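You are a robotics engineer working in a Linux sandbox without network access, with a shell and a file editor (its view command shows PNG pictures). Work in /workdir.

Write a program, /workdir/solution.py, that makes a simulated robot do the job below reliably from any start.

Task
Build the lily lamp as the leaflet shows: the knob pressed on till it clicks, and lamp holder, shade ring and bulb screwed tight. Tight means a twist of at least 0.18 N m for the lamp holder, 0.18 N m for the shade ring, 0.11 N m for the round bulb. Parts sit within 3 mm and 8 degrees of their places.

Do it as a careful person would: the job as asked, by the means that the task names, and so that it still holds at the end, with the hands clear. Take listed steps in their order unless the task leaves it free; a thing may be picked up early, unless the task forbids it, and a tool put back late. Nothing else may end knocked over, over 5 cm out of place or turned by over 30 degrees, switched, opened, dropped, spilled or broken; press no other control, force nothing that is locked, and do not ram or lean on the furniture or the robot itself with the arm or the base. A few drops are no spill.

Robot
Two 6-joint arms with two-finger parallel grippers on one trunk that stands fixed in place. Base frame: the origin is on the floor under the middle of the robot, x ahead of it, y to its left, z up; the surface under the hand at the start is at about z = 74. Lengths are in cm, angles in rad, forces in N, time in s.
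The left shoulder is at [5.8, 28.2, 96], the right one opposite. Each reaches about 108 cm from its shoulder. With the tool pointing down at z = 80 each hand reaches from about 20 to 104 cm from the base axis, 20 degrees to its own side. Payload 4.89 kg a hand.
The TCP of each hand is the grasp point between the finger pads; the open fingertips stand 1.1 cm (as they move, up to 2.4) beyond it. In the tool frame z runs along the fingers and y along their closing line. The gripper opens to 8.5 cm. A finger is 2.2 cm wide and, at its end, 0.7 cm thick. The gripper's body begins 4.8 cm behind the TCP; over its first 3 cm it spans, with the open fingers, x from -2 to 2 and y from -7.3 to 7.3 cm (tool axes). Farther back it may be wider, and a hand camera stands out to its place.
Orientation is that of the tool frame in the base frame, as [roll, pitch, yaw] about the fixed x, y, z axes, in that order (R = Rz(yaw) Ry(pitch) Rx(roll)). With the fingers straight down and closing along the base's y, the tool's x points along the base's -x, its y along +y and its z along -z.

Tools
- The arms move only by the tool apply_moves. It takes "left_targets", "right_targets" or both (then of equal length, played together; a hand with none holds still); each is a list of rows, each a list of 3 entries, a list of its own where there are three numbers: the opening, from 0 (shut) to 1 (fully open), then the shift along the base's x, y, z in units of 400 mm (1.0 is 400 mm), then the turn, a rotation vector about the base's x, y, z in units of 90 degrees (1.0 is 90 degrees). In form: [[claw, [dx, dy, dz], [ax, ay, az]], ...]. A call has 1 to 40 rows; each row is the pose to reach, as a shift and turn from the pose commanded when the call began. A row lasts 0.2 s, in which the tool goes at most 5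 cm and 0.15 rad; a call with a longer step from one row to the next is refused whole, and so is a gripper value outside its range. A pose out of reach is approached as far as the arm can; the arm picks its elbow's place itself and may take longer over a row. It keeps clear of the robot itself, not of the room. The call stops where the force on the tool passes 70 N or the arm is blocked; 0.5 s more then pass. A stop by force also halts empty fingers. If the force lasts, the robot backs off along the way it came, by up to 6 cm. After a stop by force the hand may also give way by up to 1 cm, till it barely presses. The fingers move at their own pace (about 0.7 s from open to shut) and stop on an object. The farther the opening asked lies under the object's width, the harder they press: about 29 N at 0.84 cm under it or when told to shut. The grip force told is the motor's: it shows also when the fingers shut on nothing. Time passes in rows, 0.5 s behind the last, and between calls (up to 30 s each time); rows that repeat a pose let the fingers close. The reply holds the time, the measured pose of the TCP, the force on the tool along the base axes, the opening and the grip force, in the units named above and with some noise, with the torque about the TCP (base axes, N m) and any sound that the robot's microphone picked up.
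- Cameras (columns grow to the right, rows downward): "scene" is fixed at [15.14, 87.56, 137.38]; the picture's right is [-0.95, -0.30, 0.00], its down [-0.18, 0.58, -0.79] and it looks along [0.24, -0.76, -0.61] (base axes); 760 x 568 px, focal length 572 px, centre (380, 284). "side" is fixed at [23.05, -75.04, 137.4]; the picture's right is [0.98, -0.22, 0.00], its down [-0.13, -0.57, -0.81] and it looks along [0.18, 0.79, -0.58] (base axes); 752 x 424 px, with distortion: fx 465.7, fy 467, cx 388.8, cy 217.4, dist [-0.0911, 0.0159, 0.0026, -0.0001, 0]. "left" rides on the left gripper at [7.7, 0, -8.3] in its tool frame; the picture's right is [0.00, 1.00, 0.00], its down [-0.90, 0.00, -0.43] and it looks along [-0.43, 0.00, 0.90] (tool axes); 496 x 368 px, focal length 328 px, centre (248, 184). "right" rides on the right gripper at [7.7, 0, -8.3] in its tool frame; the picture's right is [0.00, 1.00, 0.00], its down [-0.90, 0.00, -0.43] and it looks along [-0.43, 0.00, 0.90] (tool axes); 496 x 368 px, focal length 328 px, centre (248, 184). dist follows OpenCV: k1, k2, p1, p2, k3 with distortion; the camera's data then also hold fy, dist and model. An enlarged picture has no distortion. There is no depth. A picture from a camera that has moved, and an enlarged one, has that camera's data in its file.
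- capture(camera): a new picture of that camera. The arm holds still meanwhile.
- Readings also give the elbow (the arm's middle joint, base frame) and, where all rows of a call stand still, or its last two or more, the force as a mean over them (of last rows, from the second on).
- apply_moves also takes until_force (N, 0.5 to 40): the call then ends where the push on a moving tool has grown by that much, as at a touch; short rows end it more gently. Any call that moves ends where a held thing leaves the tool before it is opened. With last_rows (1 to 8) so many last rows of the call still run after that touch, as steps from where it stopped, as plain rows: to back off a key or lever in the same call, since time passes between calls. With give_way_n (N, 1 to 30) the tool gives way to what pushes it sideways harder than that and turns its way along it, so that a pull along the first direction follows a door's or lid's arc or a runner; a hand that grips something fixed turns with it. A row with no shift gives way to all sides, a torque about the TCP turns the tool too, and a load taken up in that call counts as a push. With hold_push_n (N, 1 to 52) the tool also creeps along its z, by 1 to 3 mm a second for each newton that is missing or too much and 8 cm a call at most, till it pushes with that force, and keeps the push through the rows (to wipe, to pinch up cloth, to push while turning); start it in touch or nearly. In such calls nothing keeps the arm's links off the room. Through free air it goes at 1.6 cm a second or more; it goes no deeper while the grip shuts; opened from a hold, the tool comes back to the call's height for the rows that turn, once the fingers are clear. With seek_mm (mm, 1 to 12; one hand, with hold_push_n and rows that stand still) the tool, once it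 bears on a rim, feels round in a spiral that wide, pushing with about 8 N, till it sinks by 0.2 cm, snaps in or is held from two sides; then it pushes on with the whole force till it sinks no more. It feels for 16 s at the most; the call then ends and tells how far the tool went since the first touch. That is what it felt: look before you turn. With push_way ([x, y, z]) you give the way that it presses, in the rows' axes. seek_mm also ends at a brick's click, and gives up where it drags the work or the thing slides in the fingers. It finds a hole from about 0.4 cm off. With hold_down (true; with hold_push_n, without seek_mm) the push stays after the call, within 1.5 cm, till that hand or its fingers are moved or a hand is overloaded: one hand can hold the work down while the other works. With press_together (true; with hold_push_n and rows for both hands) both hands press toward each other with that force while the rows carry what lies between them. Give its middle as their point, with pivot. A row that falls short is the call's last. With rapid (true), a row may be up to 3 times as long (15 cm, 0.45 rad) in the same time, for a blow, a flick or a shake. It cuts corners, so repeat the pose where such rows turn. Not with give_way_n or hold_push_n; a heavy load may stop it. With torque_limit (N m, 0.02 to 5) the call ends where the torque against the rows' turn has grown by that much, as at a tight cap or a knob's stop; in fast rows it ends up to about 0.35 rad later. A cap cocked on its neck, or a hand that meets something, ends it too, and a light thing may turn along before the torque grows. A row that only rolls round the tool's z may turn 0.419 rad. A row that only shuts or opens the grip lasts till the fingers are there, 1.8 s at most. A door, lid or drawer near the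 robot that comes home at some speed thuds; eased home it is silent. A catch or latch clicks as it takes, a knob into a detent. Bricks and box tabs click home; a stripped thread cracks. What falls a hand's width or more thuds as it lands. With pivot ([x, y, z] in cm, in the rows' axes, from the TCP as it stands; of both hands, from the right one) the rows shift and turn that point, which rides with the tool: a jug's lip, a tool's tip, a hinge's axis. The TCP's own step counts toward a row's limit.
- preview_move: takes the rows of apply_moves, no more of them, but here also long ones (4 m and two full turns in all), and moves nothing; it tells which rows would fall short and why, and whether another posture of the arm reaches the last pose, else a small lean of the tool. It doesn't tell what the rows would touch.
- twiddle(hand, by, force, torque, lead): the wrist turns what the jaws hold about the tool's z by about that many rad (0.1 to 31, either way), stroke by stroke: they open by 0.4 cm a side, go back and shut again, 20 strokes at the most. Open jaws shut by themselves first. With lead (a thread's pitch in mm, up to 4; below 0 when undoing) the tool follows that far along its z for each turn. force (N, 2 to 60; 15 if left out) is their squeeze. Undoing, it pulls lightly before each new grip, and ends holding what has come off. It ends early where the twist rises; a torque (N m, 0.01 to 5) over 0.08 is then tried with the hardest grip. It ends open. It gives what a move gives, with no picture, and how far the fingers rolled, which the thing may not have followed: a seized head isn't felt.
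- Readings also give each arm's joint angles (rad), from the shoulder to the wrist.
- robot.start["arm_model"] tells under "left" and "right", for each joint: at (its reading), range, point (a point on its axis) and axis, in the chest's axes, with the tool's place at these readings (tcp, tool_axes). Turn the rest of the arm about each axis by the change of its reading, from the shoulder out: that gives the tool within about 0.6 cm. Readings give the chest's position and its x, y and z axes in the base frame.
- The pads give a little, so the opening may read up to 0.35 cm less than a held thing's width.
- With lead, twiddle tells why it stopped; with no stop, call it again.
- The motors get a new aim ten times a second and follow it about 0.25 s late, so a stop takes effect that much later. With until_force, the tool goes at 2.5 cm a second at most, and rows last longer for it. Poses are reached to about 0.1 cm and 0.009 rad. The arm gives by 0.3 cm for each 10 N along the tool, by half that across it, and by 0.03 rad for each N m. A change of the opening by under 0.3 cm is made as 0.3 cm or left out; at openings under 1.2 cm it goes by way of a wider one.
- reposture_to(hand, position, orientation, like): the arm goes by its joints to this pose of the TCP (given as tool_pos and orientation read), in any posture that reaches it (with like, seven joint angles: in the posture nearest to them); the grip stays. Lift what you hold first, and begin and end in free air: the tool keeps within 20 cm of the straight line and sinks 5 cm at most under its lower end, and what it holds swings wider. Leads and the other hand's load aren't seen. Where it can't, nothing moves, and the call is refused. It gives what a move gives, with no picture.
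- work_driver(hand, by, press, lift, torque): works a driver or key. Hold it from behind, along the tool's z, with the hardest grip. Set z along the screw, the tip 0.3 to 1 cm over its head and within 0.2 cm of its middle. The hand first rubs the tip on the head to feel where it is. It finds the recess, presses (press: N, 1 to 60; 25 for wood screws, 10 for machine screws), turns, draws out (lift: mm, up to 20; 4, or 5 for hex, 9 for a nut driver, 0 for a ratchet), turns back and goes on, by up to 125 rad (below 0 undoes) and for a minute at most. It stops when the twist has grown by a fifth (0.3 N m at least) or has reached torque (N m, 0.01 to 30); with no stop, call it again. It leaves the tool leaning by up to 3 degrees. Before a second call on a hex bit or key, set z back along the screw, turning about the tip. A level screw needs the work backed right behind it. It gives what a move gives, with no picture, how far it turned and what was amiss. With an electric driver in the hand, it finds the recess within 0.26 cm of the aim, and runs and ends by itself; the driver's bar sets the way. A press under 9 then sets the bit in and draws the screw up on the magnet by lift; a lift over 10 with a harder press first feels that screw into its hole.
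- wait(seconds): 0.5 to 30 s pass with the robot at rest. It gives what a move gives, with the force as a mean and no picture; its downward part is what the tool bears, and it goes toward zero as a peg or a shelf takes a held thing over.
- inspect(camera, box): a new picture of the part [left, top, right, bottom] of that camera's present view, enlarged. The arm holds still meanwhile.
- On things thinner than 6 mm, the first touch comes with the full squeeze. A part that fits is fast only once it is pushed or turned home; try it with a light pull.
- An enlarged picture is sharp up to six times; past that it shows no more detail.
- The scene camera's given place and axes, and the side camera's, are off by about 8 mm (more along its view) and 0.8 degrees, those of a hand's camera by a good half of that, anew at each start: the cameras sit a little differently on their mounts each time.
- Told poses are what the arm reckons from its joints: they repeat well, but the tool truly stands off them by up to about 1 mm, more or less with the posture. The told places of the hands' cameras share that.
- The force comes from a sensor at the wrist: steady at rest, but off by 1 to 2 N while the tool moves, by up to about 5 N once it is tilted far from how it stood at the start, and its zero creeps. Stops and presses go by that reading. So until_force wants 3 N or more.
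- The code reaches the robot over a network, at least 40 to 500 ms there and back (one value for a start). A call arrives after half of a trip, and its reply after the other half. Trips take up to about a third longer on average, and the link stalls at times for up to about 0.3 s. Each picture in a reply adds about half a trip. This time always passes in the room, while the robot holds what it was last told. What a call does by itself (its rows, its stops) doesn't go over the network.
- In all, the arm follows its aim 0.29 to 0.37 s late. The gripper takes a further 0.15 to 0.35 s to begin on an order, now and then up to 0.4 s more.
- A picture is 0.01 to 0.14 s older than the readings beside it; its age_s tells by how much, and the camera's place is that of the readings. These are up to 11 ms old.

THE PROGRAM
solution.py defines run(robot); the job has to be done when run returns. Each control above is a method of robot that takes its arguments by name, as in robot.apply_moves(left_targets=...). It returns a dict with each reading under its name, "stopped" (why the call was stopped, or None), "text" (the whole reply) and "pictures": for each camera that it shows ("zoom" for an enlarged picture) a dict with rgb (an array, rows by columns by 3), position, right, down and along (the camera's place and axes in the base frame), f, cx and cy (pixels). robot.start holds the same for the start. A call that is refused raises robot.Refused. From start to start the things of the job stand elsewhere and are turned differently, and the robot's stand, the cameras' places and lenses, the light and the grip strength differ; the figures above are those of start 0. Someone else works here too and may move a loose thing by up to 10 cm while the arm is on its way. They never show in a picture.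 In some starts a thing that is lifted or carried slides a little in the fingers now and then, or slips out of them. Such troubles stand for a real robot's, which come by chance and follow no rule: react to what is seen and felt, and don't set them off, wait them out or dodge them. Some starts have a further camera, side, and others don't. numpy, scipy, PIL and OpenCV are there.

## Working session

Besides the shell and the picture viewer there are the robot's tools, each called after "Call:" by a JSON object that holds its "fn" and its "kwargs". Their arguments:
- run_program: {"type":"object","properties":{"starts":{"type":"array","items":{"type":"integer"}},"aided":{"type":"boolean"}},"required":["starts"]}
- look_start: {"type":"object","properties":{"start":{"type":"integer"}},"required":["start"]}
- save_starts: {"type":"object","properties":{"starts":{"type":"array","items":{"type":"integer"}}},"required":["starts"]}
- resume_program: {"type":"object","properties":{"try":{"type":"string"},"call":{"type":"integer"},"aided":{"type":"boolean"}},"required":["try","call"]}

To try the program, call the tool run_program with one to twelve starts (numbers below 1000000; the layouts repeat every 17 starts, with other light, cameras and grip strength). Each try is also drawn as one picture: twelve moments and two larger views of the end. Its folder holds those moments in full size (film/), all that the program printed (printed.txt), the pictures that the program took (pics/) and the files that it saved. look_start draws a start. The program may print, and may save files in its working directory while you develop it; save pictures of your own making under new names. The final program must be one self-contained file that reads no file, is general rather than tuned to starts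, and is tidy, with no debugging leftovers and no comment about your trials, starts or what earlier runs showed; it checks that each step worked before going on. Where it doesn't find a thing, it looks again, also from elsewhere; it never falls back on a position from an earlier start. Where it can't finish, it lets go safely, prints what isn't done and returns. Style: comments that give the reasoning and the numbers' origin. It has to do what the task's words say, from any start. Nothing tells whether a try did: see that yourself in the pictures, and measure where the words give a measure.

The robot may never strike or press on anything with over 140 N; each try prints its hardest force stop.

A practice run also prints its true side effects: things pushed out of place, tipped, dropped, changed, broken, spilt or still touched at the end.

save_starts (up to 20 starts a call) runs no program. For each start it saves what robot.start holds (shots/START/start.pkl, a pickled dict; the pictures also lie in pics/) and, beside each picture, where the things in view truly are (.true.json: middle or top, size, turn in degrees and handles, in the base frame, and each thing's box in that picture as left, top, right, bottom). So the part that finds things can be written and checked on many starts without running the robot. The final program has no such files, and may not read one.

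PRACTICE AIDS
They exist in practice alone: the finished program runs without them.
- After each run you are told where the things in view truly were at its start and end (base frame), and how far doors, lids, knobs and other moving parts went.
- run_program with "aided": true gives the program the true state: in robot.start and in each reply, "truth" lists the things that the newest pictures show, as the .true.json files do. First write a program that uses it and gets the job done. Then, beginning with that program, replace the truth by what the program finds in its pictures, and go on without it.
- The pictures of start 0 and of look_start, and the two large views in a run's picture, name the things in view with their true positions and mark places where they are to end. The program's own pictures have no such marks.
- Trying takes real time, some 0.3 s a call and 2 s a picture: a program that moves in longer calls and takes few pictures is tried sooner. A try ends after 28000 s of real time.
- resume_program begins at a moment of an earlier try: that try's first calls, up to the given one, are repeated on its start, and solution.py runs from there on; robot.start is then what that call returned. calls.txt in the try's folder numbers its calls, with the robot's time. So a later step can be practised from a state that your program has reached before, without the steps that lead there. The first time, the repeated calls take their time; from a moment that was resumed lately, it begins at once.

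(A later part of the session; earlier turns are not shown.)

```bash
cd /workdir && cat dev/src/50_plan* dev/src/45_lamp* dev/debug.py dev/mk.py
```

```text
# ------------------------------------------------------------------ keeping clear

CORNERS = np.array(list(itertools.product((-1, 1), repeat=3)))
JOINT_RADIUS = 6.0      # of balls round the joints of the wrist
LEAST_ROOM = 0.3        # three times the error of the arm and of what is measured


def box_distances(coordinates, gap):
    """How far each of the hand's boxes is from points, whose x, y and z in the tool's frame are given."""
    middles, halves = hand_boxes(round(gap, 1))
    return np.sqrt(sum(np.maximum(np.abs(along - middle[:, None]) - half[:, None], 0) ** 2
                       for along, middle, half in zip(coordinates, middles.T, halves.T)))


class Room:
    """What the hand must keep clear of. The fingertips may come close to what they work
    on (near); everything else of the hand, and all other things (far), want more room."""

    def __init__(self, board, near, far):
        self.board = board
        rim = BOARD.cloud(0.4)
        rim = rim[(rim[:, 2] == 0) & np.any(np.abs(rim[:, :2]) > BOARD_HALF - 0.01, axis=1)]
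        close = np.vstack([carry(board, rim)] + [thing.cloud() for thing in near])
        self.points = np.asfortranarray(np.vstack([close] + [thing.cloud() for thing in far]))
        self.is_near = np.arange(len(self.points)) < len(close)
        self.tree = cKDTree(self.points)

    def headroom(self, points):
        """How far points are from the ground and from the zones of things that aren't measured:
        the leaflet, which leans back from just behind the board and ends at z = 100.5; the potted
        flowers beyond the board's far right corner; and the robot's own trunk."""
        x, y, _ = np.moveaxis(carry(inverse(self.board), points), -1, 0)
        z = points[..., 2]
        leaflet = np.maximum(0.89 * (BOARD_HALF[0] + 0.5 + 0.5 * (z - TABLE_LEVEL) - x), z - 101.5)
        flowers = np.max([24 - x, y + 46, z - 110], axis=0)
        trunk = np.maximum(points[..., 0] - 14, z - 112)
        return np.min([z - ground_level(self.board, points), leaflet, flowers, trunk], axis=0)

    def hand_room(self, T, gap):
        """The room round the hand at T, up to 4 cm; below zero if even the fingertips lack theirs."""
        middles, halves = hand_boxes(round(gap, 1))
        free = self.headroom(carry(T, middles[:, None] + halves[:, None] * CORNERS)).min(1)
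        tips, rest = free[:4].min(), min(free[4:].min(), 4.0)
        x, y, z = local = (T[:3, :3].T @ (self.points - T[:3, 3]).T).astype(np.float32)
        around = (np.abs(x - 2) < 12) & (np.abs(y) < 12) & (np.abs(z + 13) < 20)
        if around.any():
            distances = box_distances(local[:, around], gap)
            to_tips, near = distances[:4].min(0), self.is_near[around]
            tips = min(tips, to_tips[near].min(initial=4))
            rest = min(rest, to_tips[~near].min(initial=4), distances[4:].min())
        return rest if tips > 0.08 else -1.0

    def way_room(self, poses, gap):
        """The least room round the hand along a way."""
        least = np.inf
        for T in poses:
            least = min(least, self.hand_room(T, gap))
            if least < LEAST_ROOM:
                break
        return least

    def room_for(self, points):
        return min(self.tree.query(points, distance_upper_bound=8)[0].min(), self.headroom(points).min())

    def suits(self, arm, T):
        """Whether the arm reaches T with its wrist clear."""
        return arm.reaches(T) and self.room_for(arm.solve(T)[1]) > JOINT_RADIUS


# ---------------------------------------------------------------- planning a grip

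# For each kind: the width that the pads close on; the heights on the part, best first, that the pads'
# lowest corner may come down to (over the petals' necks, over the holder's flange); and the directions
# in which they can close (on a whorl between the petals).
ALL_ROUND, BETWEEN_PETALS = np.arange(0, 360, 15), np.arange(30, 360, 60)
GRIPS = {KNOB: (2.2, (0.3,), ALL_ROUND), SLEEVE: (2.18, (0.7, 0.3), ALL_ROUND),
         LEAF: (2.37, (0.2, 0.45), ALL_ROUND), CALYX: (2.58, (0.5,), np.arange(0, 360, 18)),
         HOLDER: (2.72, (2.2,), ALL_ROUND), RING: (4.16, (0.25, 0.5), ALL_ROUND),
         BULB: (2 * GLOBE_RADIUS, (GLOBE_HEIGHT - 1,), ALL_ROUND),
         LARGE: (4.1, (0.5,), BETWEEN_PETALS), MEDIUM: (4.1, (0.5,), BETWEEN_PETALS), SMALL: (4.1, (0.5,), BETWEEN_PETALS)}
PLAY = 0.9              # how much wider than a part the fingers open
STEEPEST = 65 * DEG     # beyond this lean the wrist comes down to the table
FARTHEST_ACROSS = 30    # farther to the other side, a hand meets the other arm


def width_of(kind):
    return GRIPS[kind][0]


def grip(kind, closing, lean, floor, lying):
    """The tool's pose in a part's frame: closing across its axis in the given direction, and
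    leaning from that axis about the closing line."""
    tip, slant = tip_reach(width_of(kind)), abs(lean)
    axes = spin(z=closing - np.pi / 2) @ spin(y=-lean) @ FINGERS_DOWN
    if kind is BULB:
        return shift(z=GLOBE_HEIGHT) @ axes @ shift(z=GLOBE_HEIGHT - floor - tip)
    if slant > np.pi / 2:
        return turned_over(kind) @ grip(kind, -closing, np.sign(lean) * (np.pi - slant), 0.3, lying)
    # A leaning pad covers most of a low hub if its lowest corner is near the part's axis. On a lying
    # part its other corner (the pad is 2.2 wide) has to stay 0.2 over the ground.
    aside = max(0.3, 1.1 - 1.55 * slant, (2.2 * np.cos(slant) - width_of(kind) / 2 + 0.2) if lying else 0)
    corners = carry(axes, [(-1.1, 0, tip), (1.1, 0, tip)])
    lowest, other = corners[np.argsort(corners[:, 2])]
    return pose(unit((lowest - other) * [1, 1, 0]) * aside + floor * UP - lowest) @ axes


def grips(kind, tilt, straight):
    """All grips on a part that is so tilted, each with a cost. A straight grip has the tool along its axis."""
    _, floors, closings = GRIPS[kind]
    leans = [0.0] if straight else np.unique(np.round(np.append(np.arange(-170, 180, 10) * DEG, [tilt, -tilt]), 3))
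    rolls = np.arange(-90, 90, 30) * DEG if kind is BULB and not straight else [0.0]    # a ball takes any
    for closing, lean, roll, (rank, floor) in itertools.product(closings * DEG, leans, rolls, enumerate(floors)):
        yield 0.15 * rank + 0.3 * abs(roll), grip(kind, closing, lean, floor, tilt > 60 * DEG) @ spin(z=roll)


def spares_petals(kind, G):
    """Whether the shut fingers touch only the hub. If they met a petal, they would turn the part."""
    cloud = kind.shape.cloud(0.15)
    reach = norm(cloud[:, :2])
    petals = cloud[(reach > width_of(kind) / 2 + 0.1) & (reach < 4.5)]
    return not kind.period or box_distances(carry(inverse(G), petals).T, width_of(kind)).min() > 0.08


def grip_centre(kind):
    """The place on a part's axis that lies between the pads."""
    floor = GRIPS[kind][1][0]
    return UP * (GLOBE_HEIGHT if kind is BULB else (floor + min(kind.height, floor + 2)) / 2)


def squared(thing):
    """The frames to lay grips out in. A round part's is turned so that x points downhill, which makes
    one closing line level; a reversible part has one for each end."""
    T = thing.pose
    if not thing.kind.period:
        T = pose(T[:3, 3], rot(between(UP, T[:3, 2])) @ rot((0, 0, np.arctan2(T[1, 2], T[0, 2]) * (tilt_of(T) > 0.01))))
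    return [T, T @ turned_over(thing.kind)] if thing.kind.reversible and tilt_of(T) > 45 * DEG else [T]


def lean_of(tool):
    return np.pi - tilt_of(tool)


def way_in(P):
    """The poses on the way to a grip P: a start, a place to look from, and one just over it."""
    over = shift(z=2) @ P
    return [over @ shift(z=-9), over @ shift(z=-4.5), over]


def above(T, heights=(0, 1.5, 3.5, 6, 9, 12, 16)):
    return [shift(z=height) @ T for height in heights]


class Plan:
    """A hand, a part with the tool's pose on it (both in the base frame), and where the part goes."""

    def __init__(self, arm, thing, pick, goal, cost):
        self.arm, self.thing, self.pick, self.goal, self.cost = arm, thing, pick, goal, cost


def best_plan(arms, thing, goals, pick_room, place_room, lamp_room, straight=False, shunned=()):
    """The cheapest grip that can take a thing and bring it to one of the goal poses, or None.
    Leaning costs, so does little room, and so does reaching over to the other arm's side.

    The goals differ only by turns about the upright. pick_room has the thing in it; lamp_room and
    place_room haven't. Plans like the shunned ones have failed before."""
    kind, gap = thing.kind, width_of(thing.kind) + PLAY
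    options = []
    for T in squared(thing):
        for cost, G in grips(kind, tilt_of(T), straight):
            at_pick, at_goal = lean_of(T @ G), lean_of(goals[0] @ G)
            if max(at_pick, at_goal) < STEEPEST:
                # Fingers that close on a slope push the part along before they both hold it.
                options.append((cost + at_pick ** 2 + at_goal ** 2 + at_goal + 2 * (T @ G)[2, 1] ** 2, T, G))

    rooms = {}

    def room_to_place(Q):
        key = np.round(Q, 2).tobytes()
        if key not in rooms:
            rooms[key] = min(place_room.hand_room(Q, gap - PLAY), place_room.way_room(above(Q), gap))
        return rooms[key]

    best = None
    for cost, T, G in sorted(options, key=lambda option: option[0]):
        if best and cost + 0.15 > best.cost:
            break
        if not spares_petals(kind, G) or not any(room_to_place(goal @ G) >= LEAST_ROOM for goal in goals):
            continue
        P = T @ G
        path = way_in(P) + above(way_in(P)[0], (4, 8, 13))
        able = [arm for arm in arms if arm.sign * P[1, 3] < FARTHEST_ACROSS and all(pick_room.suits(arm, X) for X in [P] + path[:4])
                and not any(plan.arm is arm and norm(rotvec(P @ inverse(plan.pick))) < 0.3
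                            and norm(P[:3, 3] - plan.pick[:3, 3]) < 2 for plan in shunned)]
        room = pick_room.way_room([P] + path, gap) if able else 0
        if room < LEAST_ROOM or min(lamp_room.room_for(carry(X @ inverse(P), thing.cloud(0.6))) for X in path) < 0.2:
            continue
        for arm, goal in itertools.product(able, goals):
            Q = goal @ G
            total = (cost + 0.3 / min(room, 2) + 0.01 * max(0, arm.sign * P[1, 3] + 5))
            if (best and total + 0.15 > best.cost) or not arm.reaches(Q):
                continue
            total += 0.01 * abs(arm.roll_at(P) - arm.roll_at(Q)) + 0.3 * max(0, abs(arm.roll_at(Q)) - 2.5, abs(arm.roll_at(P)) - 2.5)
            if room_to_place(Q) < LEAST_ROOM:
                continue
            total += 0.3 / min(room_to_place(Q), 2)
            if (best is None or total < best.cost) and all(place_room.suits(arm, X) for X in above(Q, (0, 16))):
                best = Plan(arm, Thing(kind, T), P, goal, total)
    return best


def alike(kind, T):
    """The poses in which a part would look as it does at T; for a round part, a choice of them."""
    return [T @ spin(z=turn) for turn in np.arange(0, TURN - 1e-6, kind.period or 15 * DEG)]


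# ---------------------------------------------------------------- finding the lamp

def assembled(foot, mounted):
    """The lamp's things in the base frame, from the foot's pose and the parts in its frame."""
    return [Thing(FOOT, foot)] + [Thing(part.kind, foot @ part.pose) for part in mounted]


def mean_over(views, maps, points, poses):
    """For each pose, the mean of the views' maps over the points that ride on it."""
    places = points @ poses[:, :3, :3].transpose(0, 2, 1) + poses[:, None, :3, 3]
    samples = np.array([cv2.remap(values, view.project(places).astype(np.float32), None, cv2.INTER_LINEAR,
                                  borderValue=np.nan) for view, values in zip(views, maps)])
    seen = np.isfinite(samples).sum((0, 2))
    return np.nansum(samples, (0, 2)) / np.maximum(seen, len(points))


def lamp_likeness(views, board, things, poses):
    """How well each pose of the lamp puts these things of it onto their own colours."""
    scores = []
    for thing in things:
        cloud = thing.kind.shape.cloud(0.5)
        cloud = cloud[cloud[:, 2] <= thing.kind.painted[1]]
        scores.append(mean_over(views, [view.likeness(thing.kind, board) for view in views],
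                                carry(thing.pose, cloud[::len(cloud) // 80 + 1]), poses))
    return np.mean(scores, axis=0)


def find_lamp(views, board, mounted, yaw):
    """The foot's pose to a centimetre, from overviews of the board; None if they don't show it."""
    poses = np.array([upright(carry(board, (x, y, 0)), yaw)
                      for x in np.arange(-BOARD_HALF[0], BOARD_HALF[0]) for y in np.arange(-BOARD_HALF[1], BOARD_HALF[1])])
    scores = lamp_likeness(views, board, [thing for thing in assembled(np.eye(4), mounted)
                                          if thing.kind.shape.radius > 6 and thing.kind is not LEAF], poses)
    return poses[scores.argmax()] if scores.max() > 0.45 else None


def find_lamp_yaw(views, board, foot, mounted):
    """The foot's pose with its turn. On the bare foot only the knob's shaft tells that: a small
    spot that is less olive than what is round it, and unlike glare is so from every side."""
    poses = np.array([foot @ spin(z=turn) for turn in np.arange(0, 360, 2) * DEG])
    if mounted:
        return poses[lamp_likeness(views, board, [part for part in mounted if part.kind in (KNOB, LEAF)], poses).argmax()]
    maps = []
    for view in views:
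        olive, scale = view.likeness(FOOT, board), view.focal / norm(view.eye[:3, 3] - foot[:3, 3])
        maps.append(cv2.GaussianBlur(olive, (0, 0), 0.7 * scale) - cv2.GaussianBlur(olive, (0, 0), 0.15 * scale))
    return poses[mean_over(views, maps, SHAFT + np.outer((0.4, 0.7, 1.0), UP) * SHAFT_LENGTH, poses).argmax()]


def fit_lamp(views, foot, mounted, screens, doubt, reaches):
    """Shifts and turns the lamp till the edges of its fast parts fit; tells how well they do."""
    def placed(x):
        return shift(*x[:3]) @ foot @ spin(z=x[3])

    def scene(x):
        things = assembled(placed(x), mounted)
        return [(view, *thing.model, [other.model for other in things if other is not thing] + screens)
                for view in views for thing in things if thing.kind in (FOOT, KNOB, HOLDER)]

    x, worth = fit_edges(scene, doubt, reaches)
    return placed(x), worth


def calibrate(views, foot, reaches):
    """Sets a camera's mount from its pictures of the bare foot, and gives the foot's pose. The
    mount is told to be off by some 5 mm and 0.5 degrees; rolling the hand tells that from the foot's place."""
    camera, start = views[0].camera, views[0].camera.mount

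    def scene(x):
        camera.mount = start @ pose(x[:3], rot(x[3:6]))
        return [(view, FOOT.shape, shift(x[6], x[7]) @ foot @ spin(z=x[8]), ()) for view in views]

    x, worth = fit_edges(scene, [0.5] * 3 + [0.01] * 3 + [1, 1, 0.05], reaches)
    return scene(x)[0][2], (worth.mean() if len(worth) else 0.0)


# ======================= DEV ONLY =======================
import pickle, time, traceback, os, sys
np.set_printoptions(precision=2, suppress=True, linewidth=200)
KN={'stem sleeve':SLEEVE,'stem leaf':LEAF,'green star calyx':CALYX,'large petal whorl':LARGE,'medium petal whorl':MEDIUM,'small petal whorl':SMALL,'lamp holder':HOLDER,'shade ring':RING,'round bulb':BULB,'dimmer knob':KNOB,'lamp foot':FOOT}
KINDS={k.name:k for k in list(KN.values())+[STAND,PEG]}
class DBG: n=0; t=0; truth={}; last=[]; shots=[]; states={}; f=None; job=None; tag=''; events=[]
def log(*a):
    if DBG.f is None: DBG.f=open('log.txt','w')
    print('%4d %6.1f'%(DBG.n,DBG.t),*[('%.2f'%x if isinstance(x,(float,np.floating)) else x) for x in a],file=DBG.f,flush=True)
_print=print
def print(*a,**k):
    if 'file' not in k: log('PRINT',*a)
    _print(*a,**k)
def box_mid(th):
    k=th.kind
    return carry(th.pose,[{LEAF:4.05,CALYX:0.52}.get(k,0),0,{LEAF:1.3,LARGE:1.9,MEDIUM:2.2,SMALL:2.4,FOOT:7.5}.get(k,k.shape.middle[2] if k is not CALYX else 0.6)])
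def vs(th,truth=None):
    c=[t for t in (DBG.last if truth is None else truth) if KN.get(t['name']) is th.kind]
    if not c: return 'no truth'
    t=min(c,key=lambda t:norm(box_mid(th)-t['centre'])); k=th.kind
    if k is CALYX: th=min([Thing(k,T) for T in alike(k,th.pose)],key=lambda o:norm(box_mid(o)-t['centre']))
    return 'err %s tilt %.0f/%d'%(box_mid(th)-t['centre'],tilt_of(th.pose)/DEG,t['tilt'])+(' yawerr %.1f'%(wrap(yaw_of(th.pose)-t['yaw']*DEG,k.period)/DEG) if k.period else '')
_call=Link.call
def call(self,name,**a):
    try: r=_call(self,name,**a)
    finally: DBG.n+=1
    DBG.t=r.get('t',DBG.t)
    if r.get('truth'): DBG.last=r['truth']
    if r.get('heard'): log('  heard',r['heard'])
    if r.get('stopped') and 'grew' not in r['stopped'] and 'as much as was asked' not in r['stopped']: log('  stopped',r['stopped'])
    return r
Link.call=call
def wrapm(cls,name,after=None,before=None):
    f=getattr(cls,name)
    def g(*a,**k):
        old=DBG.tag
        if name not in('look','feel','play','turn_about'): DBG.tag=name
        pre=before(*a,**k) if before else None
        try: r=f(*a,**k)
        finally: DBG.tag=old
        if after: after(r,pre,*a,**k)
        return r
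    setattr(cls,name,g)
def flat(things): return [(t.kind.name,t.pose) for t in things]
def state():
    b=DBG.job.bench
    return dict(board=b.board,foot=b.foot,mounted=flat(b.mounted),loose=flat(b.loose),sighted=b.sighted_by and b.sighted_by.side,
                cams={h.side:dict(vars(h.camera)) for h in b.hands},loads={h.side:h.load and flat([h.load])[0] for h in b.hands},opening={h.side:h.opening for h in b.hands},taken=DBG.job.taken)
def restore(job,s):
    b=job.bench; b.board,b.foot=s['board'],s['foot']; un=lambda l:[Thing(KINDS[n],T) for n,T in l]
    b.mounted,b.loose=un(s['mounted']),un(s['loose']); job.taken=s['taken']
    for h in b.hands:
        vars(h.camera).update(s['cams'][h.side]); h.load=s['loads'][h.side] and un([s['loads'][h.side]])[0]; h.opening=s['opening'][h.side]
        if h.side==s['sighted']: b.sighted_by=h
def after_look(v,pre,hand,*a,**k):
    DBG.shots.append(dict(n=DBG.n,tag=DBG.tag,side=hand.side,tool=v.tool,gap=v.gap,f=v.focal,c=v.centre+0.5,truth=DBG.last,state=state()))
wrapm(Hand,'look',after_look)
def mark(label):
    DBG.states[DBG.n]=state(); log('==',label)
wrapm(Bench,'find_workplace',lambda r,p,b:log('board',b.board[:2,3],yaw_of(b.board)/DEG,'foot',b.foot[:2,3]))
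wrapm(Bench,'calibrate_camera',lambda r,p,b,h:log('calib',h.side,(inverse(NOMINAL_MOUNT)@h.camera.mount)[:3,3],rotvec(inverse(NOMINAL_MOUNT)@h.camera.mount)/DEG,vs(b.lamp[0])))
wrapm(Bench,'examine',lambda r,p,b,g,*a:log('examine',g.kind.name,g.middle,'->',r and r.middle,r and 'tilt %.0f'%(tilt_of(r.pose)/DEG),r and vs(r)))
wrapm(Bench,'take_stock',lambda r,p,b,*a:log('stock',len(b.loose),'+',len(b.mounted)),lambda b,*a:mark('take_stock'))
wrapm(Bench,'survey')
wrapm(Bench,'sight_lamp',lambda r,p,b,h,**k:log('  sight',h.side,'moved',b.foot[:2,3]-p[:2,3],wrap(yaw_of(b.foot)-yaw_of(p))/DEG,vs(b.lamp[0])),lambda b,h,**k:b.foot)
wrapm(Builder,'put_back',None,lambda j,h:mark('put_back'))
wrapm(Builder,'screw',None,lambda j,h,s:mark('screw'))
wrapm(Builder,'mount',None,lambda j,s:mark('mount %d %s'%(len(j.bench.mounted),s.kind.name)))
def lean(T): return '%.0f'%(lean_of(T)/DEG)
wrapm(Builder,'take',lambda r,p,j,pl:log('  took gap',pl.arm.gap),lambda j,p:log('  take',p.thing.kind.name,p.arm.side,p.thing.middle,'lean',lean(p.pick),lean(p.goal@inverse(p.thing.pose)@p.pick),'cost',p.cost))
wrapm(Builder,'set_down',None,lambda j,p:log('  set_down',p.goal[:3,3]))
def after_load(r,old,j,h):
    c=grip_centre(old.kind); log('  load moved',carry(h.load.pose,c)-carry(old.pose,c),rotvec(h.load.pose@inverse(old.pose))/DEG,'old',vs(Thing(old.kind,h.pose@old.pose)),'new',vs(h.held(h.pose)))
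wrapm(Builder,'measure_load',after_load,lambda j,h:h.load)
wrapm(Builder,'aim_at_lamp',lambda r,p,j,h,s:log('  aim moved',j.bench.foot[:2,3]-p[:2,3],wrap(yaw_of(j.bench.foot)-yaw_of(p))/DEG,vs(j.bench.lamp[0])),lambda j,h,s:j.bench.foot)
def felt(r,p,h,T,*a,**k):
    if h.load: log('    feel',r,a,'bottom',h.held(h.pose).pose[:3,3]-DBG.job.bench.foot[:3,3],'F',h.read('contact_force'))
wrapm(Arm,'feel',felt)
def turned_log(r,p,j,h,c,angle,*a,**k):
    if abs(angle)>0.1: log('    turn',bool(r),'roll',h.roll,'z',h.pose[2,3]-BOARD_LEVEL,'F',h.read('contact_force'),'M',h.read('moment'),'gap',h.gap)
    else: DBG.events.append(float(h.read('moment')[2]))
wrapm(Builder,'turn_about',turned_log)
def after_screw(*a): log('    ramp',np.array(DBG.events)); DBG.events=[]
wrapm(Builder,'screw',after_screw)
wrapm(Builder,'confirm',lambda r,p,j,*a:log('  confirm',vs(j.bench.lamp[-1])))
_fit_thing=fit_thing
def fit_thing(thing,views,*a,**k):
    r=_fit_thing(thing,views,*a,**k)
    if DBG.tag in('take','measure_load','confirm'): log('    fit',DBG.tag,'worth',r[1],'shift',r[0].middle-thing.middle,'turn',rotvec(r[0].pose@inverse(thing.pose))/DEG)
    return r
_fit_lamp=fit_lamp
def fit_lamp(*a,**k):
    r=_fit_lamp(*a,**k); log('    fit_lamp n',len(r[1]),'worth',r[1].mean() if len(r[1]) else 0.); return r
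_agreement=agreement
def agreement(*a,**k):
    r=_agreement(*a,**k); log('    agreement',float(r)); return r
_init=Builder.__init__
def init(self,robot): _init(self,robot); DBG.job=self
Builder.__init__=init
_run=run
def run(robot):
    try:
        if 'RESUME' in globals():
            d=pickle.loads(RESUME[0]); DBG.n=RESUME[1]
            job=Builder(robot); restore(job,d); resumed(job)
        else: _run(robot)
    except Exception: log(traceback.format_exc()); _print(traceback.format_exc()[-300:])
    finally:
        log('END',np.array(DBG.events)); pickle.dump(dict(shots=DBG.shots,states=DBG.states),open('dbg.pkl','wb'))
def resumed(job):
    while len(job.bench.mounted)<len(STEPS): job.mount(STEPS[len(job.bench.mounted)])
# python dev/mk.py [final | RUN CALL [extra.py]]  -> solution.py
import sys,glob,pickle
s=''.join(open(f).read() for f in sorted(glob.glob('/workdir/dev/src/*.py')))
a=sys.argv[1:]
if a[:1]!=['final']:
    s+=open('/workdir/dev/debug.py').read()
    if len(a)>=2:
        d=pickle.load(open(f'/workdir/runs/{a[0]}/dbg.pkl','rb'))['states'][int(a[1])]
        s+='\nRESUME=(%r,%d)\n'%(pickle.dumps(d),int(a[1]))
    for f in a:
        if f.endswith('.py'): s+=open(f).read()
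open('/workdir/solution.py','w').write(s); compile(s,'s','exec')
```

```bash
cd /workdir && cat dev/src/30_edges* dev/src/40_find*
```

```text
# ------------------------------------------------------------------------ pictures

# The hand camera's place and axes (right, down, along) in the tool's frame, as the task gives them.
NOMINAL_MOUNT = pose((7.69, 0, -8.3), rot((0, -np.arcsin(0.43), 0)) @ rot((0, 0, np.pi / 2)))
PICTURE_SIZE, PICTURE_FOCAL = np.array([496, 368]), 328.0

# Mean and spread of each material's tones less the board's, from pictures under many lights.
BOARD_RGB = np.array([170.0, 137.0, 96.0])
PAINTS = {"wood": ((-0.03, 0.00, 0.00), (0.20, 0.035, 0.03)),
          "table": ((0.05, -0.245, -0.35), (0.25, 0.03, 0.025)),
          "white": ((0.15, -0.195, -0.325), (0.25, 0.03, 0.025)),
          "cream": ((0.12, -0.14, -0.08), (0.25, 0.04, 0.045)),
          "black": ((-1.20, -0.20, -0.30), (0.33, 0.09, 0.11)),
          "olive": ((-0.55, -0.38, 0.06), (0.30, 0.07, 0.12)),
          "dark green": ((-1.25, -0.88, 0.19), (0.40, 0.20, 0.12)),
          "green": ((-0.67, -2.30, 0.46), (0.25, 0.60, 0.12)),
          "deep pink": ((-0.12, 0.84, -0.72), (0.25, 0.14, 0.09)),
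          "pale pink": ((0.15, 0.17, -0.47), (0.25, 0.09, 0.05)),
          "brass": ((-0.35, 0.14, 0.72), (0.45, 0.16, 0.20))}
UNSEEN = 0.3    # the likeness given to what a picture can't show: a little less than even


def tones_of(rgb):
    """Brightness and two hues in logarithms, where a colour cast is a mere offset; the 16 keeps
    the grain of dark places down. Shadows change only the brightness, so that counts less."""
    r, g, b = np.moveaxis(np.log(rgb + 16), -1, 0)
    return np.stack([0.25 * (r + 2 * g + b), 1.5 * (r - g), 1.2 * (g - b)], -1).astype(np.float32)


class Camera:
    """How a hand camera sits on its tool, and how it renders colours."""

    def __init__(self):
        self.mount, self.gains, self.paints = NOMINAL_MOUNT, np.ones(3), dict(PAINTS)


class View:
    """A picture of a hand camera, with the tool's pose and the fingers' gap as it was taken."""

    def __init__(self, camera, picture, tool, gap):
        self.camera, self.tool, self.gap = camera, tool, round(gap, 1)
        self.rgb = cv2.GaussianBlur(np.asarray(picture["rgb"], np.float32), (0, 0), 0.7)
        self.tones = tones_of(self.rgb)
        self.focal, self.centre = picture["f"], np.array([picture["cx"], picture["cy"]]) - 0.5
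        self.size = np.array(self.rgb.shape[1::-1])

    @property
    def eye(self):
        return self.tool @ self.camera.mount

    def pixels(self, seen):
        """Picture places of points in the camera's frame."""
        return self.centre + self.focal * seen[..., :2] / np.maximum(seen[..., 2:], 0.1)

    def project(self, points):
        return self.pixels(carry(inverse(self.eye), points))

    def rays(self, pixels):
        flat = (np.asarray(pixels, float) - self.centre) / self.focal
        return unit(np.concatenate([flat, np.ones_like(flat[..., :1])], -1)) @ self.eye[:3, :3].T

    def on_level(self, pixels, height):
        rays, eye = self.rays(pixels), self.eye[:3, 3]
        return eye + rays * (height - eye[2]) / np.minimum(rays[..., 2:], -0.05)

    def inside(self, pixels, border=3):
        return np.all((pixels > border) & (pixels < self.size - 1 - border), axis=-1)

    @property
    def grid(self):
        return np.dstack(np.meshgrid(np.arange(self.size[0]), np.arange(self.size[1])))

    def covered(self, models):
        """A mask of the pixels that these (shape, pose) pairs fill."""
        mask = np.zeros(self.size[::-1], np.uint8)
        for shape, T in models:
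            corners = carry(inverse(self.eye) @ T, shape.corners)
            for face in self.pixels(corners[corners[..., 2].min(1) > 1]):
                cv2.fillConvexPoly(mask, np.round(face * 4).astype(np.int32), 1, shift=2)
        return cv2.dilate(mask, np.ones((3, 3))) > 0

    def fingers(self):
        return self.covered([(finger_shape(self.gap), self.tool)])

    def over(self, board, level):
        """For each pixel, the place on a level that it looks at, in the board's frame."""
        return carry(inverse(board), self.on_level(self.grid, level))[..., :2]

    def colours(self):
        return tones_of(self.rgb * self.camera.gains) - tones_of(BOARD_RGB)

    def paint_distances(self):
        """How many spreads each pixel lies from each material. Where red or blue is at the
        sensor's limit, the true colour may have any more of it."""
        colours, full, distances = self.colours(), self.rgb > 240, {}
        for name, (mean, spread) in self.camera.paints.items():
            off = (colours - np.float32(mean)) / np.float32(spread)
            off[full[..., 0] & (off[..., 1] < 0), 1] = 0
            off[full[..., 2] & (off[..., 2] > 0), 2] = 0
            distances[name] = norm(off)
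        return distances

    def likeness(self, kind, board):
        """For each pixel, from 0 to 1, how much more it is like this kind of part than like any other
        material. A colour over 4.5 spreads from all is none of them; glare has lost its colour."""
        distances = dict(self.paint_distances)
        on_board = np.all(np.abs(self.over(board, BOARD_LEVEL)) < BOARD_HALF - 0.3, axis=-1)
        distances["table"] = np.where(on_board, np.inf, distances["table"])
        own = np.min([distances.pop(name) for name in kind.paints], axis=0)
        likeness = np.clip(0.5 + 0.4 * (np.min(list(distances.values()), axis=0).clip(max=4.5) - own), 0, 1)
        likeness[self.rgb[..., 1] > 245] = 0.7
        likeness[self.fingers] = UNSEEN
        return likeness.astype(np.float32)


# ------------------------------------------------------------------- fitting edges

def hidden(seen, triangles):
    """Which points lie behind one of the triangles; all in a camera's frame."""
    triangles = triangles[triangles[:, :, 2].min(1) > 0.5]
    rays, flat = seen / seen[:, 2:], triangles[..., :2] / triangles[..., 2:]
    near = np.all((flat.max(1) > rays[:, :2].min(0)) & (flat.min(1) < rays[:, :2].max(0)), axis=1)
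    a, b, c = np.moveaxis(triangles[near], 1, 0)
    volume = (a * np.cross(b, c)).sum(1)
    solid = np.abs(volume) > 1e-7
    # A ray is a mix of a triangle's corners; it hits where all three shares are positive.
    shares = [rays.astype(np.float32) @ (np.cross(p, q)[solid] / volume[solid, None]).T.astype(np.float32)
              for p, q in ((b, c), (c, a), (a, b))]
    hit = np.minimum(np.minimum(shares[0], shares[1]), shares[2]) > 0
    return np.any(hit & ((shares[0] + shares[1] + shares[2]) * (seen[:, 2:] - 0.12) > 1), axis=1)


def visible_lines(view, shape, T, others=()):
    """The edge points of a shape at T that the view shows, past itself, the fingers
    and the other (shape, pose) pairs."""
    to_camera = inverse(view.eye)
    M = to_camera @ T
    points, ways = shape.lines(inverse(M)[:3, 3], 0.1 + 0.025 * shape.radius)
    keep = view.inside(view.pixels(carry(M, points)))
    points, ways = points[keep], ways[keep]
    if len(points):
        screens = [(shape, T), (finger_shape(view.gap), view.tool), *others]
        keep = ~hidden(carry(M, points), np.vstack([carry(to_camera @ P, s.triangles) for s, P in screens]))
        points, ways = points[keep], ways[keep]
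    return points, ways


def seek_edges(view, pixels, normals, reach):
    """Looks across each expected edge, about reach pixels far. Gives the offset of the
    likeliest edge, and its worth from 0 to 1, which sinks with weakness and distance."""
    step = max(0.7, reach / 6)
    offsets = step * np.arange(-int(2.5 * reach / step) - 3, int(2.5 * reach / step) + 4)
    along = normals[:, ::-1] * [1, -1]
    profile = 0
    for aside in (-1.5, 0, 1.5):
        places = ((pixels + aside * along)[:, None] + offsets[:, None] * normals[:, None]).astype(np.float32)
        profile = profile + cv2.remap(view.tones, places, None, cv2.INTER_LINEAR, borderMode=cv2.BORDER_REPLICATE) / 3
    slope = norm(profile[:, 2:] - profile[:, :-2])
    before, here, after = slope[:, :-2], slope[:, 1:-1], slope[:, 2:]
    peak = offsets[2:-2] + step * np.clip(0.5 * (after - before) / np.maximum(2 * here - before - after, 1e-6), -0.5, 0.5)
    # Grain alone makes slopes up to about 0.025; 0.1 more is a plain edge.
    strength = np.maximum(here - 0.025, 0) * ((here >= before) & (here >= after))
    nearness = np.exp(-0.5 * (peak / reach) ** 2)
    best = (np.arange(len(pixels)), (strength / (strength + 0.2) * nearness).argmax(1))
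    return peak[best], (strength / (strength + 0.05) * nearness)[best]


def fit_edges(scene, doubt, reaches):
    """Finds the parameters for which the shapes' edges lie on those in the pictures.

    scene(parameters) lists (view, shape, pose, other things in the way); doubt is how far
    each parameter may be expected to lie from zero. The search narrows through reaches (cm).
    Gives the parameters and the worth of every edge point in the last round."""
    doubt = np.asarray(doubt, float)
    x, worth = np.zeros(len(doubt)), np.zeros(0)

    def frames(parameters):
        return [inverse(view.eye) @ T for view, _, T, _ in scene(parameters)]

    for reach in reaches:
        sights = [(view, *visible_lines(view, shape, T, others)) for view, shape, T, others in scene(x)]
        for _ in range(3):
            nudged = [frames(x + 1e-4 * direction) for direction in np.eye(len(x))]
            slopes, misses, weights, worths = [], [], [], []
            for i, ((view, points, ways), M) in enumerate(zip(sights, frames(x))):
                if len(points) == 0:
                    continue
                seen = carry(M, points)
                pixels = view.pixels(seen)
                normals = unit(view.pixels(carry(M, points + 0.01 * ways)) - pixels)[:, ::-1] * [1, -1]
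                wide = max(1.0, reach * view.focal / max(seen[:, 2].mean(), 1))
                miss, good = seek_edges(view, pixels, normals, wide)
                slopes.append(np.stack([((view.pixels(carry(N[i], points)) - pixels) * normals).sum(1) / 1e-4
                                        for N in nudged], 1))
                misses.append(miss)
                weights.append(good / wide ** 2)
                worths.append(good)
            if not slopes:
                return x, np.zeros(0)
            J, miss, weight, worth = np.vstack(slopes), *map(np.concatenate, (misses, weights, worths))
            x = x + np.linalg.solve(J.T @ (J * weight[:, None]) + np.diag(doubt ** -2),
                                    J.T @ (weight * miss) - x / doubt ** 2)
    return x, worth


# ------------------------------------------------------------------ finding things

def find_board(views):
    """The board's pose from overviews: the rectangle of its size that is yellower within than without."""
    share = np.linspace(-1, 1, 25)[:, None]
    sides = [(np.array(normal), np.array(normal[::-1])) for normal in ((1, 0), (-1, 0), (0, 1), (0, -1))]
    rim = np.vstack([(normal + share * along) * BOARD_HALF for normal, along in sides])
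    outward = np.repeat([normal for normal, _ in sides], len(share), axis=0)
    places = np.stack(np.meshgrid(np.arange(30.0, 90), np.arange(-25.0, 30)), -1).reshape(-1, 1, 2)
    best, board = 0.0, None
    for yaw in np.arange(-12, 13, 3) * DEG:
        score = 0
        for view in views:
            yellow = np.where(view.fingers, np.nan, cv2.blur(view.tones[..., 2], (5, 5)))
            samples = []
            for aside in (-1.5, 1.5):
                flat = places + (rim + aside * outward) @ rot((0, 0, yaw))[:2, :2].T
                pixels = view.project(np.dstack([flat, np.full(flat.shape[:2], BOARD_LEVEL)])).astype(np.float32)
                samples.append(cv2.remap(yellow, pixels, None, cv2.INTER_NEAREST, borderValue=np.nan))
            score = score + np.nan_to_num(np.clip(samples[0] - samples[1], -0.35, 0.35)).mean(1)
        if score.max() > best:
            best, board = score.max(), upright((*places[score.argmax(), 0], BOARD_LEVEL), yaw)
    # The step to the table is 0.35, and two overviews see most of the rim.
    return fit_board(views, board, (1.5, 0.7, 0.4)) if best > 0.15 else None


def fit_board(views, board, reaches):
    def placed(x):
        return shift(x[0], x[1]) @ board @ spin(z=x[2])

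    return placed(fit_edges(lambda x: [(view, BOARD, placed(x), ()) for view in views], (2, 2, 0.05), reaches)[0])


def balance(view, board):
    """Learns a camera's colours from the board and from the table at its ends. The white
    whorl differs from the table by so little that it has to be told relative to that."""
    camera, outside = view.camera, np.abs(view.over(board, BOARD_LEVEL)) - BOARD_HALF
    on_board = (outside.max(-1) < -1.5) & ~view.fingers
    wood = on_board & (norm(view.tones[..., 1:] - np.median(view.tones[on_board], axis=0)[1:]) < 0.06)
    camera.gains = BOARD_RGB / np.median(view.rgb[wood], axis=0)
    table = (np.abs(outside.max(-1) - 3) < 1.5) & (view.paint_distances["table"] < 3) & (view.rgb.max(-1) < 240)
    if table.sum() > 300:
        offset = (np.median(view.colours()[table], axis=0) - PAINTS["table"][0]) * [0, 1, 1]
        camera.paints.update({name: (PAINTS[name][0] + offset, PAINTS[name][1]) for name in ("table", "white")})


def ground_level(board, points):
    """The height of what lies under these points: the board or the table."""
    on_board = np.all(np.abs(carry(inverse(board), points)[..., :2]) < BOARD_HALF, axis=-1)
    return np.where(on_board, BOARD_LEVEL, TABLE_LEVEL)


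@functools.lru_cache(maxsize=None)
def attitudes(kind):
    """Rotations about 18 degrees apart that cover all ways for a part to stand, lean or lie."""
    spins = np.arange(0, kind.period - 1e-6, min(kind.period / 6, 15 * DEG)) if kind.period else [0.0]
    return np.array([rot((tilt * np.cos(way), tilt * np.sin(way), 0)) @ rot((0, 0, turn)) for tilt in kind.tilts
                     for way in np.linspace(0, TURN, max(1, round(20 * np.sin(tilt))), endpoint=False)
                     for turn in spins])


def about_middle(kind, axes, middles):
    """The poses of a part with these axes and middles."""
    poses = np.tile(np.eye(4), (len(axes), 1, 1))
    poses[:, :3, :3], poses[:, :3, 3] = axes, middles - axes @ kind.shape.middle
    return poses


def depth_below_middle(kind, axes):
    return -((kind.shape.points - kind.shape.middle) @ axes[..., 2, :].T).min(0)


def match_outlines(view, likeness, kind, poses, slack):
    """How well a part's outline at each of these poses, which share their middle, matches the likeness,
    at the best shift of up to slack (in part radii). Half of a score is for standing out against a band
    around it, half for leaving nothing nearby unexplained. Gives the scores and the shifts in pixels."""
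    shape, size = kind.shape, 14     # the picture is scaled till the part's radius is 14 pixels
    middle = carry(inverse(view.eye) @ poses[0], shape.middle)
    centre, scale = view.pixels(middle), shape.radius * view.focal / middle[2] / size
    half, slack = size + 6, int(slack * size)
    steps = scale * np.arange(-half - slack, half + slack + 1)
    window = cv2.remap(cv2.GaussianBlur(likeness, (0, 0), 0.4 * scale),
                       (np.dstack(np.meshgrid(steps, steps)) + centre).astype(np.float32), None,
                       cv2.INTER_LINEAR, borderValue=UNSEEN)
    side = 2 * half + 1
    patches = np.lib.stride_tricks.sliding_window_view(window, (side, side)).reshape(-1, side * side)

    M = (inverse(view.eye) @ poses).astype(np.float32)
    cloud = shape.cloud(round(shape.radius / size / 1.5, 2)).astype(np.float32)
    seen = cloud[(cloud[:, 2] >= kind.painted[0]) & (cloud[:, 2] <= kind.painted[1])] @ M[:, :3, :3].transpose(0, 2, 1) + M[:, None, :3, 3]
    column, row = np.moveaxis(np.clip(np.round((view.pixels(seen) - centre) / scale) + half, 2, side - 3).astype(int), -1, 0)
    within = np.zeros((len(poses), side, side), np.uint8)
    within[np.arange(len(poses))[:, None], row, column] = 1
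    band = cv2.dilate(within.reshape(-1, side), np.ones((5, 5))).reshape(within.shape) - within
    within, band = (mask.reshape(len(poses), -1).astype(np.float32) for mask in (within, band))
    contrast = (within / within.sum(1, keepdims=True) - band / band.sum(1, keepdims=True)) @ patches.T
    within -= within.mean(1, keepdims=True)
    spread = norm(within)[:, None]
    scores = (contrast + within @ patches.T / spread / np.maximum(spread, side * patches.std(1))) / 2
    row, column = np.divmod(scores.argmax(1), 2 * slack + 1)
    return scores.max(1), scale * (np.stack([column, row], 1) - slack)


def agreement(view, thing, board, screens=()):
    """How well a thing's outline stands out where it is thought to be, from -1 to 1."""
    likeness = np.where(view.covered(screens), UNSEEN, view.likeness(thing.kind, board))
    return match_outlines(view, likeness, thing.kind, thing.pose[None], 0.15)[0][0]


def guesses(view, likeness, kind, pixel, level):
    """The best (score, thing) near a pixel for each of the ways to rest on a level:
    upright, leaning, lying and upside down."""
    axes = attitudes(kind)
    heights = level + depth_below_middle(kind, axes)
    scores, shifts = match_outlines(view, likeness, kind, about_middle(kind, axes, view.on_level(pixel, heights[0])), 0.6)
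    ways = np.digitize(np.arccos(np.clip(axes[:, 2, 2], -1, 1)), np.array([9, 45, 135]) * DEG)
    found = []
    for way in np.unique(ways):
        i = np.where(ways == way, scores, -1).argmax()
        middle = view.on_level(pixel + shifts[i], heights[i])
        found.append((scores[i], Thing(kind, pose(middle - axes[i] @ kind.shape.middle, axes[i]))))
    return found


def spots(view, likeness, kind, level, count):
    """The pixels that stand out most in the likeness, at the size of this kind of part."""
    radius = kind.shape.radius * view.focal / (view.eye[2, 3] - level)
    shrink = max(1.0, radius / 6)
    small = cv2.resize(likeness, None, fx=1 / shrink, fy=1 / shrink, interpolation=cv2.INTER_AREA)
    near, far = (cv2.GaussianBlur(small, (0, 0), share * radius / shrink) for share in (0.55, 1.5))
    response = near - far
    peaks = np.argwhere((response >= cv2.dilate(response, np.ones((7, 7)))) & (response > 0.06))
    peaks = peaks[np.argsort(-response[tuple(peaks.T)])[:count]]
    return (peaks[:, ::-1] + 0.5) * shrink - 0.5


def fit_thing(thing, views, screens, doubt, reaches, frame=None):
    """Moves a thing till its edges fit, and tells how well they do. The doubts are for shifts along
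    and turns about the axes of the frame, which is upright in the thing's middle if not given."""
    frame = pose(thing.middle) if frame is None else frame
    within = inverse(frame) @ thing.pose

    def placed(x):
        return frame @ pose(x[:3], rot(x[3:])) @ within

    x, worth = fit_edges(lambda x: [(view, thing.kind.shape, placed(x), screens) for view in views], doubt, reaches)
    return Thing(thing.kind, placed(x)), (worth.mean() if len(worth) > 10 else 0.0)


def search(views, kind, count, board, known):
    """Looks through pictures from above for so many parts of a kind, beside the known things."""
    found = []
    for view in views:
        likeness = view.likeness(kind, board)
        likeness[view.covered([thing.model for thing in known])] = 0.1
        # Beyond the table's near edge, 5 cm from the board's, floor and stand mimic dark parts.
        beyond = view.over(board, TABLE_LEVEL)[..., 0] < -BOARD_HALF[0] - 5
        likeness[beyond] = np.minimum(likeness[beyond], UNSEEN)
        for pixel in spots(view, likeness, kind, BOARD_LEVEL, count + 2):
            level = float(ground_level(board, view.on_level(pixel, BOARD_LEVEL)))
            for score, thing in guesses(view, likeness, kind, pixel, level):
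                # Most parts rest the usual way, and the leaflet behind the board has pictures of them all.
                behind = carry(inverse(board), thing.middle)[0] > BOARD_HALF[0]
                found.append((score - 0.06 * (abs(tilt_of(thing.pose) - kind.tilts[0]) > 0.1) - 0.25 * behind, view, thing))
    chosen = []
    for score, view, thing in sorted(found, key=lambda entry: -entry[0]):
        if score > 0.3 and len(chosen) < count and all(
                norm(thing.middle - other.middle) > max(2.1, 0.7 * kind.shape.radius) for other in chosen):
            lean = 1e-3 if tilt_of(thing.pose) < 0.1 else 0.1
            chosen.append(fit_thing(thing, [view], [], (0.5, 0.5, 0.05, lean, lean, 0.1), (0.4, 0.2))[0])
    return chosen


def suggestions(views, maps, kind, middle):
    """A few clearly different poses for a part near a middle that match its outline in all views."""
    axes, total, normal, pull = attitudes(kind), 0, 0, 0
    for view, likeness in zip(views, maps):
        scores, shifts = match_outlines(view, likeness, kind, about_middle(kind, axes, middle), 0.7)
        rays = view.rays(view.project(middle) + shifts)
        across = np.eye(3) - rays[:, :, None] * rays[:, None]
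        total, normal, pull = total + scores / len(views), normal + across, pull + across @ view.eye[:3, 3]
    poses = about_middle(kind, axes, np.linalg.solve(normal, pull[..., None])[..., 0])    # where the rays meet
    telling, chosen = ([0, 2] if kind is LEAF else [2]), []
    for i in np.argsort(-total):
        if len(chosen) < 5 and total[i] > total.max() - 0.2 and all(
                (axes[i] * T[:3, :3]).sum(0)[telling].min() < np.cos(30 * DEG) for T in chosen):
            chosen.append(poses[i])
    return [Thing(kind, T) for T in chosen]


def measure(thing, views, board, others):
    """A part's exact pose from close pictures out of different directions, or None if they
    don't show it. Every way to rest is tried, since from above they look much alike."""
    kind, screens = thing.kind, [other.model for other in others]
    maps = [np.where(v.covered(screens), UNSEEN, v.likeness(kind, board)) for v in views]

    def judged(guess, reaches):
        fitted, worth = fit_thing(guess, views, screens, (0.5, 0.5, 0.5, 0.2, 0.2, 0.2), reaches)
        outline = np.mean([match_outlines(v, m, kind, fitted.pose[None], 0.15)[0][0] for v, m in zip(views, maps)])
        return worth + outline, outline, fitted

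    tries = [judged(guess, (0.6, 0.3, 0.15, 0.08, 0.05)) for guess in suggestions(views, maps, kind, thing.middle)]
    _, outline, best = max(tries, key=lambda entry: entry[0])
    if tilt_of(best.pose) > 4 * DEG:
        # A shadow's edge can hold a tilted part's fit off by some degrees; new starts shake it loose.
        tries += [judged(Thing(kind, pose(best.middle, rot(turn)) @ shift(*-best.middle) @ best.pose), (0.3, 0.15, 0.08, 0.05))
                  for turn in 10 * DEG * np.vstack([np.eye(3), -np.eye(3)])]
        _, outline, best = max(tries, key=lambda entry: entry[0])
    return settle(best, views, board, screens) if outline > 0.25 else None


def resting(kind, axes, place, level):
    """A part with these axes, its middle over a place and its lowest point on a level."""
    middle = np.append(place[:2], level + depth_below_middle(kind, axes))
    return Thing(kind, pose(middle - axes @ kind.shape.middle, axes))


def settle(thing, views, board, screens):
    """Pictures from above tell tilt and height least well. So a part that is close to
    standing or lying flat on the board or the table is taken to do just that."""
    kind = thing.kind
    if kind.reversible and tilt_of(thing.pose) > np.pi / 2:
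        thing = Thing(kind, thing.pose @ turned_over(kind))
    tilt, cloud = tilt_of(thing.pose), thing.cloud()
    levels = np.unique(ground_level(board, cloud))
    level = levels[np.abs(levels - cloud[:, 2].min()).argmin()]
    if tilt < 4 * DEG and abs(level - cloud[:, 2].min()) < 0.3:
        flat = 0.0
    elif kind.lying and abs(tilt - kind.lying) < 14 * DEG and len(levels) == 1:
        flat = kind.lying
    else:
        return thing
    axes = rot(unit(between(UP, thing.pose[:3, 2])) * (flat - tilt)) @ thing.pose[:3, :3]
    return fit_thing(resting(kind, axes, thing.middle, level), views, screens,
                     (0.2, 0.2, 1e-4, 1e-5, 1e-5, 0.1), (0.15, 0.08, 0.04))[0]


def turned_over(kind):
    return shift(z=kind.height) @ spin(x=np.pi)
```

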